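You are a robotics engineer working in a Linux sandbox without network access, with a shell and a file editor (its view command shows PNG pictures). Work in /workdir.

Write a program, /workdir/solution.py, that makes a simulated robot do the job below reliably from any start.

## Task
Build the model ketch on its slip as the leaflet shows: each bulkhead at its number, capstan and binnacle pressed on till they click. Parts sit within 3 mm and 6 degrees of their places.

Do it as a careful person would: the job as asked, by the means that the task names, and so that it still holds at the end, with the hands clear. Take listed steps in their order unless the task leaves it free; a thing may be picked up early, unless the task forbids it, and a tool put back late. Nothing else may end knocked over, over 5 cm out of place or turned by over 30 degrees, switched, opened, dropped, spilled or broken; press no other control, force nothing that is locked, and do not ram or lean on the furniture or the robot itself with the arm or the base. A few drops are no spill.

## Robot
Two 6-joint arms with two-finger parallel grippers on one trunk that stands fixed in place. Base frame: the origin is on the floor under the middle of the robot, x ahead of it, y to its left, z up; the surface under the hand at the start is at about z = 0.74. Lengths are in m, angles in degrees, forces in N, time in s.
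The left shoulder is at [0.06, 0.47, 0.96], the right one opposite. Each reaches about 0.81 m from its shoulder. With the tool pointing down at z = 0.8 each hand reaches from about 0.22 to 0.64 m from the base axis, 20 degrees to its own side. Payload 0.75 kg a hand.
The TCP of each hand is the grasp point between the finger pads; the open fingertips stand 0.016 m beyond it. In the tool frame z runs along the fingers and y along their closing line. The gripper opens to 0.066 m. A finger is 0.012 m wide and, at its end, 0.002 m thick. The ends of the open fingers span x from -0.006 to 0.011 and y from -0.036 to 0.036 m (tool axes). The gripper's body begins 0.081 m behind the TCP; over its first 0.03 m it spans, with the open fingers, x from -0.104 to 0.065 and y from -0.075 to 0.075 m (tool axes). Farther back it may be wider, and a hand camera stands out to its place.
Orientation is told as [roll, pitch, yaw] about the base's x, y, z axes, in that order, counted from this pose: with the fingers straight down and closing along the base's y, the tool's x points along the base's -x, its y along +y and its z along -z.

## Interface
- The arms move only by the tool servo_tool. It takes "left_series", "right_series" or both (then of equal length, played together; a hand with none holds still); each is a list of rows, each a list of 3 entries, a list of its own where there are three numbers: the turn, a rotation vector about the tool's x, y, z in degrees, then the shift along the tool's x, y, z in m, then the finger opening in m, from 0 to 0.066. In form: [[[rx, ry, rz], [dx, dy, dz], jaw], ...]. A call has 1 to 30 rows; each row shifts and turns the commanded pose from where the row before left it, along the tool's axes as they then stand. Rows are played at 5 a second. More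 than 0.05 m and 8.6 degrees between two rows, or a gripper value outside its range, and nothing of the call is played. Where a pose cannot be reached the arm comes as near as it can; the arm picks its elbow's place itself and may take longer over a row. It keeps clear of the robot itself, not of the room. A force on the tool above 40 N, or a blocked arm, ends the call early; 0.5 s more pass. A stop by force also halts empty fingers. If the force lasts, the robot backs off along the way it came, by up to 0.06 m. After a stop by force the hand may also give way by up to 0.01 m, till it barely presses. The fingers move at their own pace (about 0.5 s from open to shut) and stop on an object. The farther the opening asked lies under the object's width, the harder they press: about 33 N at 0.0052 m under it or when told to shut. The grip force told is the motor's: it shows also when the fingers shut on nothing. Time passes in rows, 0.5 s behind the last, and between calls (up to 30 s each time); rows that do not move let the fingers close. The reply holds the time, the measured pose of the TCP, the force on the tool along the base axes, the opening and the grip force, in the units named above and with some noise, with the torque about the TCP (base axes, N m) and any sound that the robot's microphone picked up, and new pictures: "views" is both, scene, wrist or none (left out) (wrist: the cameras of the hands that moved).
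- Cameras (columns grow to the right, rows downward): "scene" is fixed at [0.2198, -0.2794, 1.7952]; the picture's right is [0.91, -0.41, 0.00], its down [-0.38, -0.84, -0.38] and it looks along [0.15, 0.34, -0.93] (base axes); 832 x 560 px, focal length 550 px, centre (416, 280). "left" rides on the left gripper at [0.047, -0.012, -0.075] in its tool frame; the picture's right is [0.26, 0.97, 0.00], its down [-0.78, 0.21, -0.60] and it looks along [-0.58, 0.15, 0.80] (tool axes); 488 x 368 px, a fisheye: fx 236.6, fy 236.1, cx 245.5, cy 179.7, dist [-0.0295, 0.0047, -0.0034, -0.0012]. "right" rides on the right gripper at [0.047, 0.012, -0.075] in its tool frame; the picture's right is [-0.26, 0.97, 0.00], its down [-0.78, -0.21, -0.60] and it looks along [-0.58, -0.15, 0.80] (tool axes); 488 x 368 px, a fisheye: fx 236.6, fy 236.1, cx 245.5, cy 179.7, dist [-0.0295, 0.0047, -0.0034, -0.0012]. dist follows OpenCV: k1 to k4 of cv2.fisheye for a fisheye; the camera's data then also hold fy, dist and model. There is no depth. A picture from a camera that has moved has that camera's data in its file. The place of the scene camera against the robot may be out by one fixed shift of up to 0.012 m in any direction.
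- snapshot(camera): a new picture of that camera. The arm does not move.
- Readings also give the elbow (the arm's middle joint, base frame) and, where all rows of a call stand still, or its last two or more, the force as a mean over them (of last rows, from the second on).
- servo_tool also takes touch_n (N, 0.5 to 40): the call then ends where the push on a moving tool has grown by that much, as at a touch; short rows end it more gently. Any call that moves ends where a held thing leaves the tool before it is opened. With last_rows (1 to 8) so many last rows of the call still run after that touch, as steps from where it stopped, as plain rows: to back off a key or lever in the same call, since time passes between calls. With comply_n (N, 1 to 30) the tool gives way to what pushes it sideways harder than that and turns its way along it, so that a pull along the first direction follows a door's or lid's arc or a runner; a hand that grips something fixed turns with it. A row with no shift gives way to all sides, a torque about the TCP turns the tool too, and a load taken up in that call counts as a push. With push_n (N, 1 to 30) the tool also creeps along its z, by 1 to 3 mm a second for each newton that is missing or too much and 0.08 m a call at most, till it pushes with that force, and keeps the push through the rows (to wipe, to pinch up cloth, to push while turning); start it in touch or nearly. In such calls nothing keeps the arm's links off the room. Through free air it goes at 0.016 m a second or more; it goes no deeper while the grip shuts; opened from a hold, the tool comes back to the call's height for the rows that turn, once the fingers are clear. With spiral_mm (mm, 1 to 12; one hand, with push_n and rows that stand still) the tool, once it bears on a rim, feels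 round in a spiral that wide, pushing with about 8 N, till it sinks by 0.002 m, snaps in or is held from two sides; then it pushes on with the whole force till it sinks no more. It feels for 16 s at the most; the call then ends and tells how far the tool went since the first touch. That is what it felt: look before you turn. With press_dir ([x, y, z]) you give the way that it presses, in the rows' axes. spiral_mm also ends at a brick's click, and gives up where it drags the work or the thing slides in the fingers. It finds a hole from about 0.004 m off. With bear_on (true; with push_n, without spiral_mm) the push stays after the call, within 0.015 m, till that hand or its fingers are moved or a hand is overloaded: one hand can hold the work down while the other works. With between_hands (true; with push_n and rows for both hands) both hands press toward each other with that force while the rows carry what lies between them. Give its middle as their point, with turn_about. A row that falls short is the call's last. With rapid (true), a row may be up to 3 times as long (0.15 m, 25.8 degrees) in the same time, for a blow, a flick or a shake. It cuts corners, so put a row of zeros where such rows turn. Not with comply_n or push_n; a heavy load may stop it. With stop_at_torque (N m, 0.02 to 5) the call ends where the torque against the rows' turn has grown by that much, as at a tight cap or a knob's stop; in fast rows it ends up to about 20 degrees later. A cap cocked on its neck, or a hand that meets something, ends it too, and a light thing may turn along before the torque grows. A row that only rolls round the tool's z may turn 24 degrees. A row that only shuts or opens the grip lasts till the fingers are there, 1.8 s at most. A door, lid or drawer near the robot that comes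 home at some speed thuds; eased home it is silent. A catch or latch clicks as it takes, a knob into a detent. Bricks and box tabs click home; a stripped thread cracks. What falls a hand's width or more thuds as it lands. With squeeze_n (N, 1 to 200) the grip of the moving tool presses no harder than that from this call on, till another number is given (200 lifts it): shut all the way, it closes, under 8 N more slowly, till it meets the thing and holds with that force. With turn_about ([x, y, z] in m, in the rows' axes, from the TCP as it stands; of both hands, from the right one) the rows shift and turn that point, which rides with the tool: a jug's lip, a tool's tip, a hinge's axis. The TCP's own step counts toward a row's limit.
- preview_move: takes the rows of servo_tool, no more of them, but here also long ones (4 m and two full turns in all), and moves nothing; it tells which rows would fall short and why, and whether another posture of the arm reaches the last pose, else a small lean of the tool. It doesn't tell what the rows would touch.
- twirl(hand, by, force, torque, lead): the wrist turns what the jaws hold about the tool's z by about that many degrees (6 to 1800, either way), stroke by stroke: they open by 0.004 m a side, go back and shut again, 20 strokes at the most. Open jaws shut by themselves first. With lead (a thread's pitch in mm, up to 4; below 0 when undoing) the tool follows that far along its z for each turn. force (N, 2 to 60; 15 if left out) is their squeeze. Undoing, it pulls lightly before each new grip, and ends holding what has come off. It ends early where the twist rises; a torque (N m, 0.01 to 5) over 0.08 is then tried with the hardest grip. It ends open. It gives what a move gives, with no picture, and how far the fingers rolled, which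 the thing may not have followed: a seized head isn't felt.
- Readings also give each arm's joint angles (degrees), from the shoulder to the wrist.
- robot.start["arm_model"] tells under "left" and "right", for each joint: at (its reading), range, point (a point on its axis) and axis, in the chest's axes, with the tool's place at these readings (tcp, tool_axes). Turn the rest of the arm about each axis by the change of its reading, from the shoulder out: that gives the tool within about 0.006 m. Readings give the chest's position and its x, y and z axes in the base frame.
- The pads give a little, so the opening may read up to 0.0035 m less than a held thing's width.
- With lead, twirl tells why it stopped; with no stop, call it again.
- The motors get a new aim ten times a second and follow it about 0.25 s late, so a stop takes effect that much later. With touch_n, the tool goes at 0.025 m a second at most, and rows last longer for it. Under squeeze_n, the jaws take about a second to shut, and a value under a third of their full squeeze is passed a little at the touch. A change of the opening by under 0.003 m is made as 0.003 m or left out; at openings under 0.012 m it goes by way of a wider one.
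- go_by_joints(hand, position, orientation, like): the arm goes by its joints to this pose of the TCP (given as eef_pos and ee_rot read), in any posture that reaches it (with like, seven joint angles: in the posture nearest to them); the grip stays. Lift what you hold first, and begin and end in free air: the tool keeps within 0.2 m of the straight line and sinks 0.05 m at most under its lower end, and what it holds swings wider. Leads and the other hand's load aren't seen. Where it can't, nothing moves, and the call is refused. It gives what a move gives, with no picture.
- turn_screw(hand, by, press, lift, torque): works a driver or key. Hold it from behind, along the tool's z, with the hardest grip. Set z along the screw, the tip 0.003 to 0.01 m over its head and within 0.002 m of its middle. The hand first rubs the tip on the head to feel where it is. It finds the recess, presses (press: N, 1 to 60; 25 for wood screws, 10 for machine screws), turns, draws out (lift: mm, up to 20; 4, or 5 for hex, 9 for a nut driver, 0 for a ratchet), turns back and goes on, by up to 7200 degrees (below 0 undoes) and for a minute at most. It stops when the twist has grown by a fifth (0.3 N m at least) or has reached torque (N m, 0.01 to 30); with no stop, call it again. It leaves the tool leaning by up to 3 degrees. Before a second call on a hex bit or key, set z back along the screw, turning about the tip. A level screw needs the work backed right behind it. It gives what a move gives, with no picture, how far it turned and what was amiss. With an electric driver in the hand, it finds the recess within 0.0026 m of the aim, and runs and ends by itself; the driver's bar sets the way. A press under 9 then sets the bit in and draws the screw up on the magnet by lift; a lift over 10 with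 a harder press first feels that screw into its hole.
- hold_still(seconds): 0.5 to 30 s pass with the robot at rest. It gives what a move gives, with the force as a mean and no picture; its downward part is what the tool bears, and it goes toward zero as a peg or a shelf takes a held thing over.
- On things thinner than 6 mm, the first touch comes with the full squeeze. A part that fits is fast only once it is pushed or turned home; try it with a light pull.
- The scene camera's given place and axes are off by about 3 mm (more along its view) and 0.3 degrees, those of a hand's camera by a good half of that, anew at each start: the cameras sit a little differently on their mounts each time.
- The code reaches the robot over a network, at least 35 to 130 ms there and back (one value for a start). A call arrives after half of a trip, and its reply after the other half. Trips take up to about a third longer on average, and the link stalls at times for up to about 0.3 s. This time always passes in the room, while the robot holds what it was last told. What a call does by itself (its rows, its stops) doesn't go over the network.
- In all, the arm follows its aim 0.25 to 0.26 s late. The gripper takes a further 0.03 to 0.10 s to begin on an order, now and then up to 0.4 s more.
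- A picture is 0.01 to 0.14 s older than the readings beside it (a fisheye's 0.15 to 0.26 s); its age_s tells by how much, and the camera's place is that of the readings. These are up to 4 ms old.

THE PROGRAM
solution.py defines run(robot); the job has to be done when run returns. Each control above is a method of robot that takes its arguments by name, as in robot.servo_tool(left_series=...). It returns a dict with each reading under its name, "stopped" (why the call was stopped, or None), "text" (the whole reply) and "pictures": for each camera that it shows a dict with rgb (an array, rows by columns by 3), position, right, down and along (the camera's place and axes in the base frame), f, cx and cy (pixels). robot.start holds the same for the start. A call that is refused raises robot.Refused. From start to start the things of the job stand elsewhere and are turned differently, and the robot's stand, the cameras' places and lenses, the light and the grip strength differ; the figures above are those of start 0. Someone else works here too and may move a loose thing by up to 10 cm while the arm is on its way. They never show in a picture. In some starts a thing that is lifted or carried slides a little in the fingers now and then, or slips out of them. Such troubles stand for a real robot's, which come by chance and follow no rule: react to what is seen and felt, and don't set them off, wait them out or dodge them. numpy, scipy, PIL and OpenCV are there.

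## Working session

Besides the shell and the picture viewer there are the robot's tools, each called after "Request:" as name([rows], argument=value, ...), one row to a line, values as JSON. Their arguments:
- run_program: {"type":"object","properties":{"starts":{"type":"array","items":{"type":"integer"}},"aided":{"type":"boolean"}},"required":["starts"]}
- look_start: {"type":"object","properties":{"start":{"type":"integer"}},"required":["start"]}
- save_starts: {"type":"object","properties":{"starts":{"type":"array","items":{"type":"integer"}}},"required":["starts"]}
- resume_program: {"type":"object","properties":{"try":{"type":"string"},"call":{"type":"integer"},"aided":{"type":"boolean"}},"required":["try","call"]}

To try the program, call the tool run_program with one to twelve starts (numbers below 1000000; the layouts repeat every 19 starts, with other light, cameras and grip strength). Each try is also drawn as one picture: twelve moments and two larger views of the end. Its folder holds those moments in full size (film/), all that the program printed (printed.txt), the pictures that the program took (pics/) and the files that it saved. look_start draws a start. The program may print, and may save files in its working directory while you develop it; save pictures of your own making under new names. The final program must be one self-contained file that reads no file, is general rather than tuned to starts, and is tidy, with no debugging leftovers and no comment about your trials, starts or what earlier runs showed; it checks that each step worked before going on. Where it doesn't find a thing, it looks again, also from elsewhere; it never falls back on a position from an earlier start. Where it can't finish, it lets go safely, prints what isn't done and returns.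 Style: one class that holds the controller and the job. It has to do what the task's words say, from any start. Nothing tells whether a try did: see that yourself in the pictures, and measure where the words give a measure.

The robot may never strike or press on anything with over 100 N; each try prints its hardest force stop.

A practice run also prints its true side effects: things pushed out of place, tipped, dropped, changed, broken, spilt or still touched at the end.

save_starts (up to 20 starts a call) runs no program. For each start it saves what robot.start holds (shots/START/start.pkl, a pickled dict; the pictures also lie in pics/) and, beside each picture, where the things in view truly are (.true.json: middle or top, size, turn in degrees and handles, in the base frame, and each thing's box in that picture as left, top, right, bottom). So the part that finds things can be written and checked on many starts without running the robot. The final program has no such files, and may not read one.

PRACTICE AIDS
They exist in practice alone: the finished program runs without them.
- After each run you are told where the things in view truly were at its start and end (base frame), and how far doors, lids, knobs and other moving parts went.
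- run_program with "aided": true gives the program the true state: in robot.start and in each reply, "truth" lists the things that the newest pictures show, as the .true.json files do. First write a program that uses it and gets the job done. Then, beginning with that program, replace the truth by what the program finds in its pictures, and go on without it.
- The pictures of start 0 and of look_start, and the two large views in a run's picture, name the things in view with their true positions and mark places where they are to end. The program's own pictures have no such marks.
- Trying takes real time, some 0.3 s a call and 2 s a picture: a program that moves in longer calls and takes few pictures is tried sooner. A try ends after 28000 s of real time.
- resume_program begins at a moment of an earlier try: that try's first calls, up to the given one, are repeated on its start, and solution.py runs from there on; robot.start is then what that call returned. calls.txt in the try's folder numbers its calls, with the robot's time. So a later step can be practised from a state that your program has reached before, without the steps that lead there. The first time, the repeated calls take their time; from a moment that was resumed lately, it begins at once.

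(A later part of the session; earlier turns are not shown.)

```bash
cd /workdir && cat src/move.py && cat dev/c63.py && cat dev/ed.py dev/tools.py
```

```text
    # ------------------------------------------------------------ moving
    # The joints have friction, so each trails the motors' aim by a lead that depends on the way it last moved.

    def other(self, arm):
        return self.arms['left' if arm.name == 'right' else 'right']

    def play(self, arm, aims, rest=1, stride=0.045, **options):
        """Lead the motors' aim through these poses, then let the arm come to rest."""
        rows, jaw = [], float(np.clip(arm.jaw, 0, WIDEST))
        for aim in aims:
            step = difference(aim, arm.aim)
            count = int(max(np.linalg.norm(step[:3]) / stride, np.linalg.norm(step[3:]) / (8 * DEG))) + 1
            for _ in range(count):
                shift, angle = (step / count).reshape(2, 3) @ arm.aim[:3, :3]
                rows.append([(angle / DEG).tolist(), shift.tolist(), jaw])
                arm.aim = nudged(arm.aim, step / count)
        rows += [[[0, 0, 0], [0, 0, 0], jaw]] * rest
        for first in range(0, len(rows), 30):
            self.read(self.robot.servo_tool(**{arm.name + '_series': rows[first:first + 30]}, **options))
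            if self.reply['stopped'] or 'out of reach' in self.reply['text']:
                arm.aim, arm.synced = arm_frames(arm.shoulder, arm.q).tool, False
                raise RuntimeError(f"the {arm.name} arm stopped short: {self.reply['stopped'] or 'out of reach'}")

    def sync(self, arm):
        """Rows are steps from the motors' aim, which a move by joints makes known."""
        if not arm.synced:
            arm.aim, arm.synced = arm_frames(arm.shoulder, arm.q + joint_leads(arm.q)[0] / 2).tool, True
            angles = Rotation.from_matrix(arm.aim[:3, :3] @ FINGERS_DOWN).as_euler('xyz', degrees=True)
            self.read(self.robot.go_by_joints(hand=arm.name, position=arm.aim[:3, 3].tolist(), orientation=angles.tolist(),
                                              like=list(self.reply[arm.name + '_joint angles'])))

    def follow(self, arm, path, **options):
        """Move through true joint angles, with the leads that the joints need."""
        here, lead, aims = self.joints(arm), solve_joints(arm.shoulder, arm.aim) - arm.q, []
        for q in path:
            lead, here = np.clip(lead + 8 * (q - here), *joint_leads(q)), q
            aims.append(arm_frames(arm.shoulder, q - arm.errors.sum(0) + lead).tool)
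        self.play(arm, aims, **options)

    def glide(self, arm, *goals, pace=0.012, **options):
        """Move the tool along straight lines, by pace in each row."""
        here, path = self.place(arm), []
        for goal in goals:
            step = difference(goal, here)
            count = int((np.linalg.norm(step[:3]) + 0.15 * np.linalg.norm(step[3:])) / pace) + 1
            path += [nudged(here, step * k / count) for k in range(1, count + 1)] + [goal]
            here = goal
        self.follow(arm, solve_joints(arm.shoulder, np.array(path)), **options)

    def set_jaw(self, arm, opening, **options):
        if opening != arm.jaw:
            arm.jaw = opening
            self.play(arm, [], rest=2, **options)

    def bodies(self, arm, q=None, opening=None):
        """The hand, the arm and what the hand holds, as (solid, pose)."""
        frames = arm_frames(arm.shoulder, self.joints(arm) if q is None else q)
        held = [(arm.held.solid, frames.tool @ arm.held.local)] if arm.held else []
        links = [(HAND[3], frames.forearm), (UPPER_ARM, frames.upper)]
        return hand_bodies(frames.tool, arm.width if opening is None else opening) + links + held

    def obstacles(self, *but):
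        """The room and the things that no hand holds."""
        held = [arm.held for arm in self.arms.values()]
        fixed = [STAND] + [UNSEEN] * (not self.board.known)
        return [(thing.solid, self.place(thing)) for thing in self.known(*but, *held)] + [(body, np.eye(4)) for body in fixed]

    def raised(self, arm, q, shift):
        """The posture with the tool shifted, and drawn in as far as it takes to stay within reach."""
        tool = shifted(arm_frames(arm.shoulder, q).tool, shift)
        inward = -np.array([np.cos(q[0]), np.sin(q[0]), 0])
        postures = solve_joints(arm.shoulder, np.array([shifted(tool, inward * k * 0.02) for k in range(8)]))
        return np.clip(postures[np.argmax(joint_room(postures) > 0)], JOINT_LOW, JOINT_HIGH)

    def find_route(self, arm, end, margin=0.022, slack=0.0):
        """Postures to pass on the way to the end, with straight moves of the joints between them. Where the start or the
        end is tighter than the margin, the gap has to grow with the distance from it, beyond a slack."""
        start, obstacles = self.joints(arm), self.obstacles() + self.bodies(self.other(arm))
        opening = arm.width if arm.held else min(arm.width, arm.jaw)
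        tight = [(q, clearance(self.bodies(arm, q, opening), obstacles, margin)) for q in (start, end)]
        tight = [(q, gap) for q, gap in tight if gap < margin]

        def free(q):
            need = min([margin] + [gap - 2 * MM + 0.2 * max(sweep(arm.shoulder, q, near) - slack, 0) for near, gap in tight])
            return clearance(self.bodies(arm, q, opening), obstacles, margin, need) >= need

        def ways_out(q):
            back = -arm_frames(arm.shoulder, q).tool[:3, 2]
            shifts = [Z * 0.04, Z * 0.09, Z * 0.16, Z * 0.24, back * 0.07, back * 0.14, back * 0.1 + Z * 0.1]
            shifts += [(x, y, 0.14) for x, y in circle(0, 0, 0.05, 6)] * bool(slack)
            return [self.raised(arm, q, shift) for shift in shifts] + [np.r_[q[0], folded[1:5], q[5]] for folded in (REST, UPRIGHT)]

        @lru_cache(maxsize=None)
        def length(a, b):
            return sweep(arm.shoulder, stops[a], stops[b])

        @lru_cache(maxsize=None)
        def passable(a, b):
            shares = np.linspace(1, 0, int(length(a, b) / 0.02) + 2, endpoint=False)
            return all(free(stops[a] + share * (stops[b] - stops[a])) for k in (0, 2, 1, 3) for share in shares[k::4])

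        stops = [start, *ways_out(start), *ways_out(end), end]
        last, half = len(stops) - 1, len(stops) // 2
        routes = [sorted({0, a, b, last}) for a in range(half) for b in range(half, last + 1)]
        for route in sorted(routes, key=lambda route: sum(map(length, route, route[1:])) + 0.03 * len(route)):
            if all(map(passable, route, route[1:])):
                return [stops[k] for k in route[1:]]
        return None

    def travel(self, arm, goal, jaw=None):
        """Bring the arm to a posture, or its tool to a pose, keeping clear of everything. If a new opening is given, the
        fingers have the narrower one on the way."""
        self.sync(arm)
        end, other = goal if goal.ndim == 1 else solve_joints(arm.shoulder, goal), self.other(arm)
        jaw = arm.jaw if jaw is None else jaw
        arm.jaw = min(arm.jaw, jaw)
        route = clearance(self.bodies(arm, end), self.bodies(other), 0.03) >= 0.03 and self.find_route(arm, end)
        if not route and not self.resting(other) and goal is not REST:
            self.rest(other)
            route = self.find_route(arm, end)
        route = route or self.find_route(arm, end, 0.02, 0.07) or self.find_route(arm, end, 0.01, 0.2)
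        if not route:
            raise RuntimeError(f'no free way for the {arm.name} arm')
        here, path = self.joints(arm), []
        for q in route:
            count = int(max(sweep(arm.shoulder, here, q) / 0.045, np.linalg.norm(q - here) / (7 * DEG))) + 2
            path += list(np.linspace(here, q, count + 1)[1:]) + [q]
            here = q
        self.follow(arm, path)
        self.set_jaw(arm, jaw)

    def resting(self, arm):
        return np.abs(self.joints(arm) - REST).max() < 8 * DEG

    def rest(self, arm):
        if not self.resting(arm):
            self.travel(arm, REST)

    # ------------------------------------------------------------ fine moves
    # They come in from above and from one side, so that no joint has to turn back through its friction.

    def tool_for(self, arm, node, goal):
        """The pose of the tool that brings the node, which is the arm or rides on it, to the goal."""
        return goal if node is arm else goal @ inverse(node.local)

    def drifts(self, arm):
        """The outward direction, and how far the wrist goes that way for its descent when only the shoulder, or only
        the elbow, bends."""
        q = self.joints(arm)
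        points, outward = arm_frames(arm.shoulder, q).points, np.array([np.cos(q[0]), np.sin(q[0]), 0])
        return outward, *[(points[4] - point)[2] / ((points[4] - point) @ outward) for point in points[1:3]]

    def close_in(self, arm, node, goal, height, angle=0.6 * DEG):
        """Bring the node to the given height over the goal."""
        tool = self.tool_for(arm, node, goal)
        outward, shoulder, elbow = self.drifts(arm)
        slope = -outward * (max((shoulder + elbow) / 2, -0.3) if shoulder > 0.03 else 0.3) - 0.3 * np.cross(Z, outward)
        self.glide(arm, shifted(tool, Z * (height + 0.034) + slope * 0.027), shifted(tool, Z * (height + 0.02) + slope * 0.014))
        for _ in range(3):
            error = difference(tool, self.place(arm))[3:]
            if np.linalg.norm(error) < angle:
                break
            self.play(arm, [nudged(arm.aim, np.r_[0, 0, 0, error])])
        while self.height(node, goal) > height + 0.4 * MM:
            left = self.height(node, goal) - height
            step = min(left, 3.5 * MM if left > 7 * MM else 2.5 * MM)
            self.step_down(arm, node, shifted(goal, slope * max(left - step - 4 * MM, 0)), step)
            if self.lag(arm) > 7 * MM:
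                raise RuntimeError(f'the {arm.name} hand met something on its way down')

    def height(self, node, goal):
        return self.place(node)[2, 3] - goal[2, 3]

    @staticmethod
    def lag(arm):
        """How far the arm is held back from going down; it pushes with about 1 N for each mm."""
        free = arm_frames(arm.shoulder, arm.q + np.r_[0, joint_leads(arm.q)[1][1], -0.4 * DEG, 0, 0, 0]).tool
        return free[2, 3] - arm.aim[2, 3]

    def step_down(self, arm, node, goal, step, gain=0.8):
        """One step down that also steers the node over the goal."""
        miss = gain * (goal[:3, 3] - self.place(node)[:3, 3]) * (1, 1, 0)
        outward, _, elbow = self.drifts(arm)
        miss += outward * max(min(elbow, 0) * step - miss @ outward, 0)
        self.play(arm, [shifted(arm.aim, miss - Z * step)], rest=0, stride=5 * MM)

    def lower(self, arm, node, goal, height, push, step=3 * MM, gain=0.6):
        """Go down to a height over the goal, unless the arm is held back by push; tells whether it got there."""
        while self.height(node, goal) > height + 0.4 * MM:
            if self.lag(arm) > push:
                return False
            self.step_down(arm, node, goal, min(step, self.height(node, goal) - height + 0.4 * MM), gain)
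        return True

    def reach_in(self, arm, goal):
        """Go the last bit along the fingers."""
        for back in (0.014, 0.007, 0):
            self.play(arm, [shifted(arm.aim, 0.8 * difference(goal @ pose(-Z * back), self.place(arm))[:3])], stride=5 * MM)

    def press(self, arm, tool, force):
        """Add to the push straight down. Each joint is led by as much as it will give, and the tool is kept over its pose."""
        frames = arm_frames(arm.shoulder, self.joints(arm))
        motions = np.c_[np.cross(frames.axes, frames.tool[:3, 3] - frames.points), frames.axes]
        miss = difference(tool, frames.tool) * (1, 1, 0, 1, 1, 1)
        self.play(arm, [nudged(arm.aim, 0.5 * miss - force * (motions[:, 2] / STIFFNESS) @ motions)], rest=0, stride=8 * MM)

    def ease(self, arm):
        """Stop pushing down."""
        if self.lag(arm) > 3 * MM:
            self.play(arm, [shifted(arm.aim, Z * (self.lag(arm) - 2 * MM))], rest=0, stride=8 * MM)

    # ------------------------------------------------------------ choosing where to look from

    def viewpoint(self, arm, point, things, sights=(), ranges=(0.13, 0.18, 0.25), avoid=(), along=np.zeros(3)):
        """A posture from which the arm's camera sees much of the things at the point; if it can, it looks along the
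        given line and far from the earlier sights. None if there is no such posture."""
        lens, mount, other = arm.camera.lens, arm.camera.local, self.other(arm)
        azimuth, rise, reach = (v.ravel() for v in np.meshgrid(np.arange(0, 360, 20) * DEG, np.radians([18, 33, 50, 70]), ranges))
        sight = -np.c_[np.cos(azimuth) * np.cos(rise), np.sin(azimuth) * np.cos(rise), np.sin(rise)]
        ahead = unit(Z * 0.17 - mount[:3, 3])
        own = np.array([unit(np.cross(Y, ahead)), np.cross(ahead, unit(np.cross(Y, ahead))), ahead])
        level = unit(np.cross(Z, sight))
        roll = np.arange(8)[:, None, None] * np.pi / 4
        first = np.cos(roll) * level + np.sin(roll) * np.cross(sight, level)
        tools = np.tile(np.eye(4), (8, len(sight), 1, 1))
        tools[..., :3, :3] = np.stack([first, np.cross(sight, first), np.broadcast_to(sight, first.shape)], -1) @ own
        tools[..., :3, 3] = point - sight * reach[:, None] - tools[..., :3, :3] @ mount[:3, 3]
        q = solve_joints(arm.shoulder, tools)
        cost = 0.15 * np.linalg.norm(q - self.joints(arm), axis=-1) + sum(2.5 * (sight @ s) ** 2 for s in sights)
        cost -= 2 * np.minimum(np.abs(sight @ along), 0.75) + np.minimum(np.sin(rise), 0.7)
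        fresh = (sight @ np.reshape(sights, (-1, 3)).T < 0.88).all(1)
        cost = np.where((joint_room(q - arm.errors.sum(0)) > 4 * DEG) & fresh, cost, np.inf)
        obstacles = self.obstacles() + self.bodies(other) + list(avoid)
        options = []
        for k in np.argsort(cost.min(0) + np.log(reach)):
            rolls = (r for r in np.argsort(cost[:, k]) if np.isfinite(cost[r, k]))
            r = next((r for r in rolls if clearance(self.bodies(arm, q[r, k], WIDEST), obstacles, 0.03, 0.03) >= 0.03), None)
            if r is not None:
                lens.pose = tools[r, k] @ mount
                lens.screens = [(hand_screen(WIDEST, True), tools[r, k]), *self.screens(other)]
                worth = 0.0 if things else -np.log(reach[k])
                for thing in things:
                    place = self.place(thing)
                    edges = edge_points(lens, thing.shape, place, self.shapes(thing), 6)
                    near = np.exp(-(np.linalg.norm(apply(place, edges.points) - point, axis=1) / 0.08) ** 2)
                    worth += np.log(near.sum() + 1)
                options.append((cost[r, k] - worth, r, k))
                if len(options) == 20:
                    break
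        return q[min(options)[1:]] if options else None

    def sight(self, camera, point):
        return unit(point - self.place(camera)[:3, 3])

    def middle(self, thing):
        return apply(self.place(thing), thing.solid.centre)
from tools import *
K=restore('../runs/036_start228/cp_dinghy.pkl'); p=K.things['dinghy']; arm=K.arms['right']
V=load(36,228); states=[[v for v in V if v.n==n][0].poses['dinghy'] for n in(656,675,695)]
S=solid(p.shape.blocks[:1])
PADPTS=np.array([(x,0,z) for z,xs in((16,(-3,1.5,6)),(12,(-4,1.5,7)),(6,(-6,1.5,8)),(0,(-8,1.5,9))) for x in xs])*MM
def contacts(T):
    """T: tool in part frame"""
    o=apply(T,PADPTS); d=T[:3,1]
    sl=S.normals@d; h=o@S.normals.T+S.offsets
    t=-h/np.where(np.abs(sl)<1e-9,1e-9,sl)
    lo=np.where(sl<0,t,-np.inf); hi=np.where(sl>0,t,np.inf)
    a,b=lo.max(1),hi.min(1); ok=a<b
    if not ok.any(): return None
    i,j=np.argmin(np.where(ok,a,np.inf)),np.argmax(np.where(ok,b,-np.inf))
    return o[i]+a[i]*d,o[j]+b[j]*d,S.normals[lo[i].argmax()],S.normals[hi[j].argmin()],a[i],b[j]
rng=np.random.default_rng(0)
for at in states:
    print('state',at[:3,3],at[:3,2],yaw_of(at)/DEG)
    N=600000
    R=Rotation.random(N,rng).as_matrix(); R=R[(R[:,2,2]<-.4)&(np.abs(R[:,2,1])<.6)]; N=len(R)
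    T=np.tile(np.eye(4),(N,1,1)); T[:,:3,:3]=R
    T[:,:3,3]=apply(at,np.c_[rng.uniform(-8,8,N),rng.uniform(-2,2,N),rng.uniform(0,7,N)]*MM)-R[:,:,2]*rng.uniform(8,17,(N,1))*MM
    rc=K.reach_costs(arm,T,0.04); ok=np.isfinite(rc); T,rc=T[ok],rc[ok]; print(' reachable',len(T),'of',N)
    obs=K.obstacles(p,K.bench)+[(solid(box(-900,900,-900,900,-50,0).blocks),pose(Z*TABLE))]+[(p.solid,at)]; out=[]
    for t,r in zip(T,rc):
        c=contacts(inverse(at)@t)
        if c is None: continue
        l=unit(c[1]-c[0]); ang=np.arccos(min(-c[2]@l,c[3]@l))/DEG
        if ang<40: out.append((ang,r,t@pose(Y*(c[4]+c[5])/2),c[5]-c[4]))
    print(' sound',len(out)); good=[]
    low=lambda t,w:min(apply(t,[(x,y*(w/2+.004),.0175) for x in(-.004,.007) for y in(-1,1)])[:,2])
    out=[o for o in out if low(o[2],o[3])>TABLE+.001]; print(' above table',len(out))
    for ang,r,t,w in sorted(out,key=lambda o:o[0])[:2500]:
        g=K.gap_cost(arm,t,w,obs)
        if np.isfinite(g): good.append((ang,r,g,w/MM,np.arccos(-t[2,2])/DEG,np.arctan2(t[1,2],t[0,2])/DEG,np.arcsin(t[2,1])/DEG,np.arccos(abs(t[:3,1]@at[:3,0]))/DEG))
    print(' free',len(good)); print(' ang reach gap width tilt azim roll off-axis'); print(np.array(good)[:6].round(1))
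def sub(p,*pairs):
    p='/workdir/src/'+p if '/' not in p else p
    s=open(p).read()
    for a,b in zip(pairs[::2],pairs[1::2]):
        assert s.count(a)==1,(p,a,s.count(a)); s=s.replace(a,b)
    open(p,'w').write(s)
def cut(p,start,end,new):
    """replace from start (inclusive) up to end (exclusive; None = end of file)"""
    p='/workdir/src/'+p if '/' not in p else p
    s=open(p).read(); assert s.count(start)==1,(p,start,s.count(start)); i=s.index(start); j=len(s) if end is None else s.index(end,i+1)
    open(p,'w').write(s[:i]+new+s[j:])
import sys,pickle,json,time
sys.path[:0]=['/workdir/src','/workdir/dev']
from lib import *
from mont import mont

np.set_printoptions(precision=3,suppress=True,linewidth=170)
def rectify(view,T,u,v,level,axes=(X,Y,Z),res=5,grid=10):
    """T: object pose in camera frame; u,v ranges in mm; v runs upward"""
    uu,vv=np.meshgrid(np.arange(u[0],u[1],1/res),np.arange(v[1],v[0],-1/res))
    P=(uu[...,None]*axes[0]+vv[...,None]*axes[1]+level*axes[2])*MM
    px=project(view,apply(T,P)).astype(np.float32)
    im=cv2.remap(view.rgb[:,:,::-1],px,None,cv2.INTER_CUBIC)
    return im
def gridify(im,u,v,res,grid=10):
    im=np.ascontiguousarray(im.astype(np.uint8));o=im.copy()
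    for a in range(int(np.ceil(u[0]/grid))*grid,int(u[1]),grid):
        x=int(round((a-u[0])*res));cv2.line(o,(x,0),(x,im.shape[0]),(255,255,0),1)
    for a in range(int(np.ceil(v[0]/grid))*grid,int(v[1]),grid):
        y=int(round((v[1]-a)*res));cv2.line(o,(0,y),(im.shape[1],y),(255,255,0),1)
    im=cv2.addWeighted(im,.7,o,.3,0)
    for a in range(int(np.ceil(u[0]/grid))*grid,int(u[1]),grid):
        cv2.putText(im,str(a),(int((a-u[0])*res)+1,12),0,.38,(255,0,255),1,cv2.LINE_AA)
    for a in range(int(np.ceil(v[0]/grid))*grid,int(v[1]),grid):
        cv2.putText(im,str(a),(1,int((v[1]-a)*res)-1),0,.38,(255,0,255),1,cv2.LINE_AA)
    return im
def overlay(view,items,scale=2,crop=None,spacing=3.0):
    im=cv2.resize(view.rgb[:,:,::-1],None,fx=scale,fy=scale,interpolation=cv2.INTER_CUBIC)
    for k,(sh,T) in enumerate(items):
        e=edge_points(view,sh,T,[o for j,o in enumerate(items) if j!=k],spacing=spacing,apart=0)
        for p in e.pixels:
            cv2.circle(im,tuple(((p+.5)*scale*16-8).astype(int)),16,[(0,255,0),(255,0,255),(255,255,0),(0,0,255)][k%4],-1,cv2.LINE_AA,4)
    if crop is not None:
        x0,y0,x1,y1=[int(c*scale) for c in crop]; im=im[max(y0,0):y1,max(x0,0):x1]
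    return im
def bundle(make,par,obs,free,iters=4,reach=2,verbose=True,spacing=3.0,fixpose=False):
    """obs: list of Record(view,pose[,others]); make(par)->shape; per-view free pose; shared shape parameters"""
    for it in range(iters):
        sh=make(par);alt=[make({**par,k:par[k]+0.02}) for k in free]
        H=np.eye(len(free))/3.0**2;g=np.zeros(len(free));back=[];res=[]
        for o in obs:
            v=o.view;T=o.pose
            e=edge_points(v,sh,T,getattr(o,'others',()),spacing,apart=min(3.0,1.1*spacing))
            if len(e.points)<8: back.append(None);continue
            off,w=find_edges(v,e.pixels,e.normal,reach);w=w/(1+(off/(0.25*reach))**2)**2
            seen=apply(T,e.points);Jp=edge_rows(v,T,e.points,e.normal);G=Jp[:,:3]
            pt=lambda s:s.a[e.edge]+e.share[:,None]*(s.b-s.a)[e.edge]
            Js=np.stack([np.sum(((pt(a)-e.points)@T[:3,:3].T)*G,1)/0.02 for a in alt],1) if free else np.zeros((len(w),0))
            A=Jp.T@(Jp*w[:,None])+np.diag([1e4]*3+[1e2]*3)*(1e9 if fixpose else 1);B=Jp.T@(Js*w[:,None]);b=Jp.T@(w*off)
            if hasattr(o,'prior'): W=np.diag(.5**2/o.sigma**2);A=A+W;b=b+W@difference(o.prior,T)
            Ai=np.linalg.inv(A);H+=Js.T@(Js*w[:,None])-B.T@Ai@B;g+=Js.T@(w*off)-B.T@Ai@b;back.append((Ai,B,b));res.append(off[w>0.1])
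        d=np.linalg.solve(H,g)
        for k,x in zip(free,d): par[k]+=x
        for o,bk in zip(obs,back):
            if bk: o.pose=nudged(o.pose,bk[0]@(bk[2]-bk[1]@d))
    res=np.concatenate(res)
    if verbose: print('rms %.3f n %d'%(res.std(),len(res)),' '.join('%s=%.2f(%.2f)'%(k,par[k],s*.3) for k,s in zip(free,np.sqrt(np.diag(np.linalg.inv(H))))))
    return par
# finger mask from the per-pixel maximum over many pictures
def still_mask(S):
    m=np.percentile(np.array([s['pic']['rgb'].max(2) for s in S]),85,axis=0)<105
    return m
from kin import rpy,fk,ik,qread
def finger_screen(w):
    ps=[]
    for s in(-1,1):
        for pts in ([(x,y,h) for h,xs,ys in((-21,(-4,8),(-1,3)),(0,(-12,11),(0,11)),(30,(-26,17),(2,27)),(48,(-31,19),(3,31))) for x in xs for y in ys],
                    [(x,y,h) for h,xs in((29,(10,18)),(38,(10,28)),(50,(10,28)),(58,(10,23))) for x in xs for y in(3,31)],
                    [(x,y,h) for x in(-28,23) for y in(4,32) for h in(46,80)]):
            ps.append(screen([(x,s*(y+w/2/MM),-h) for x,y,h in pts]))
    ps.append(screen([(x,y,-h) for x in(-38,25) for y in(-76,76) for h in(69,100)]))
    return join(*ps)
def hand_view(s):
    v=make_view(s['pic']);h=s['cam'];r=s['rep']
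    v.tool=inverse(v.pose)@pose(r[h+'_eef_pos'],rpy(*r[h+'_ee_rot']));v.w=r[h+'_width']
    v.screens=[(finger_screen(v.w),v.tool)]
    return v
def show_mask(v):
    px=np.stack(np.meshgrid(np.arange(488),np.arange(368)),-1).reshape(-1,2)
    sh,T=v.screens[0];B=inverse(T)
    m=hidden(sh,B[:3,3],apply(B,pixel_rays(v,px)*.5)).reshape(368,488)
    im=v.rgb[:,:,::-1].copy();im[m&(cv2.erode(m.astype(np.uint8),np.ones((3,3)))==0)]=(0,255,0);return im
CAL={('005_start7','left'):([1.94,-0.824,0.262,-4.808,0.376,2.711],[0.92,0.256,1.525,0.176,0.021,0.124])}
def calibrated(run,s):
    v=hand_view(s);h=s['cam'];d=pickle.load(open(f'/workdir/runs/{run}/log.pkl','rb'))[0][1];am=d['arm_model'][h]
    M=inverse(pose(np.array(am['tcp'])+[0,0,.96],np.array(am['tool_axes'])))@make_view(d['pictures'][h]).told
    t=v.told@inverse(M);v.q=ik(h,t[:3,3],t[:3,:3]);v.M=M
    if (run,h) in CAL:
        o,m=map(np.array,CAL[run,h]);v.pose=pose(*fk(h,v.q+o*DEG))@nudged(M,np.r_[m[:3]*MM,m[3:]*DEG])
    return v
class Replay:
    def __init__(s,run): s.start=pickle.load(open(f'/workdir/runs/{run}/log.pkl','rb'))[0][1]
def replay_view(K,s):
    K.read(s['rep']);cam=K.scene if s['cam']=='scene' else K.arms[s['cam']].camera
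    v=K.take_view(cam,s['pic']);K.set_screens(v);return v
KIT=None
def load(run,start='*'):
    import glob
    global KIT
    KIT=KIT or make_kit()
    out=[]
    for s in pickle.load(open(glob.glob(f'/workdir/runs/{run:03d}_start{start}')[0]+'/shots.pkl','rb')):
        v=Record(**s); v.smooth=cv2.GaussianBlur(v.rgb.astype(np.float32),(0,0),.6)
        v.maps={}
        if run<=15 and hasattr(v,'poses'): v.poses={k:v.pose@T for k,T in v.poses.items()}; v.hands={k:(w,v.pose@T,h) for k,(w,T,h) in v.hands.items()}
        v.screens=[(hand_screen(round(w,3),n==v.cam),T) for n,(w,T,_) in getattr(v,'hands',{}).items()]; out.append(v)
    return out
def show(v,names,size=200,scale=3,dots=True,centre=None):
    items=[(KIT[n]['shape'],v.poses[n]) for n in names if n in v.poses]
    n=centre or names[0]; c=project(v,apply(v.poses[n],KIT[n]['solid'].centre)); h,w=v.rgb.shape[:2]
    x0=int(np.clip(c[0]-size/2,0,w-size)); y0=int(np.clip(c[1]-size/2,0,h-size))
    im=overlay(v,items if dots else [],scale,(x0,y0,x0+size,y0+size)).copy(); cv2.putText(im,f'{v.n} {v.cam}',(4,14),0,.5,(0,255,255),1,cv2.LINE_AA); return im
def grid(ims,cols,path):
    h=max(i.shape[0] for i in ims); w=max(i.shape[1] for i in ims); rows=-(-len(ims)//cols); o=np.zeros((rows*h,cols*w,3),np.uint8)
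    for k,i in enumerate(ims): o[k//cols*h:k//cols*h+i.shape[0],k%cols*w:k%cols*w+i.shape[1]]=i
    cv2.imwrite(path,o)
def restore(path):
    K=KetchBuilder.__new__(KetchBuilder); n,st=pickle.load(open(path,'rb')); vars(K).update(st)
    for nm,k in make_kit().items():
        vars(K.things[nm]).update(k)
        for f in('pressed','snags','picks'): vars(K.things[nm]).setdefault(f,0)
    for b in(K.slip,K.rack): vars(b).setdefault('home',K.place(b))
    return K
```

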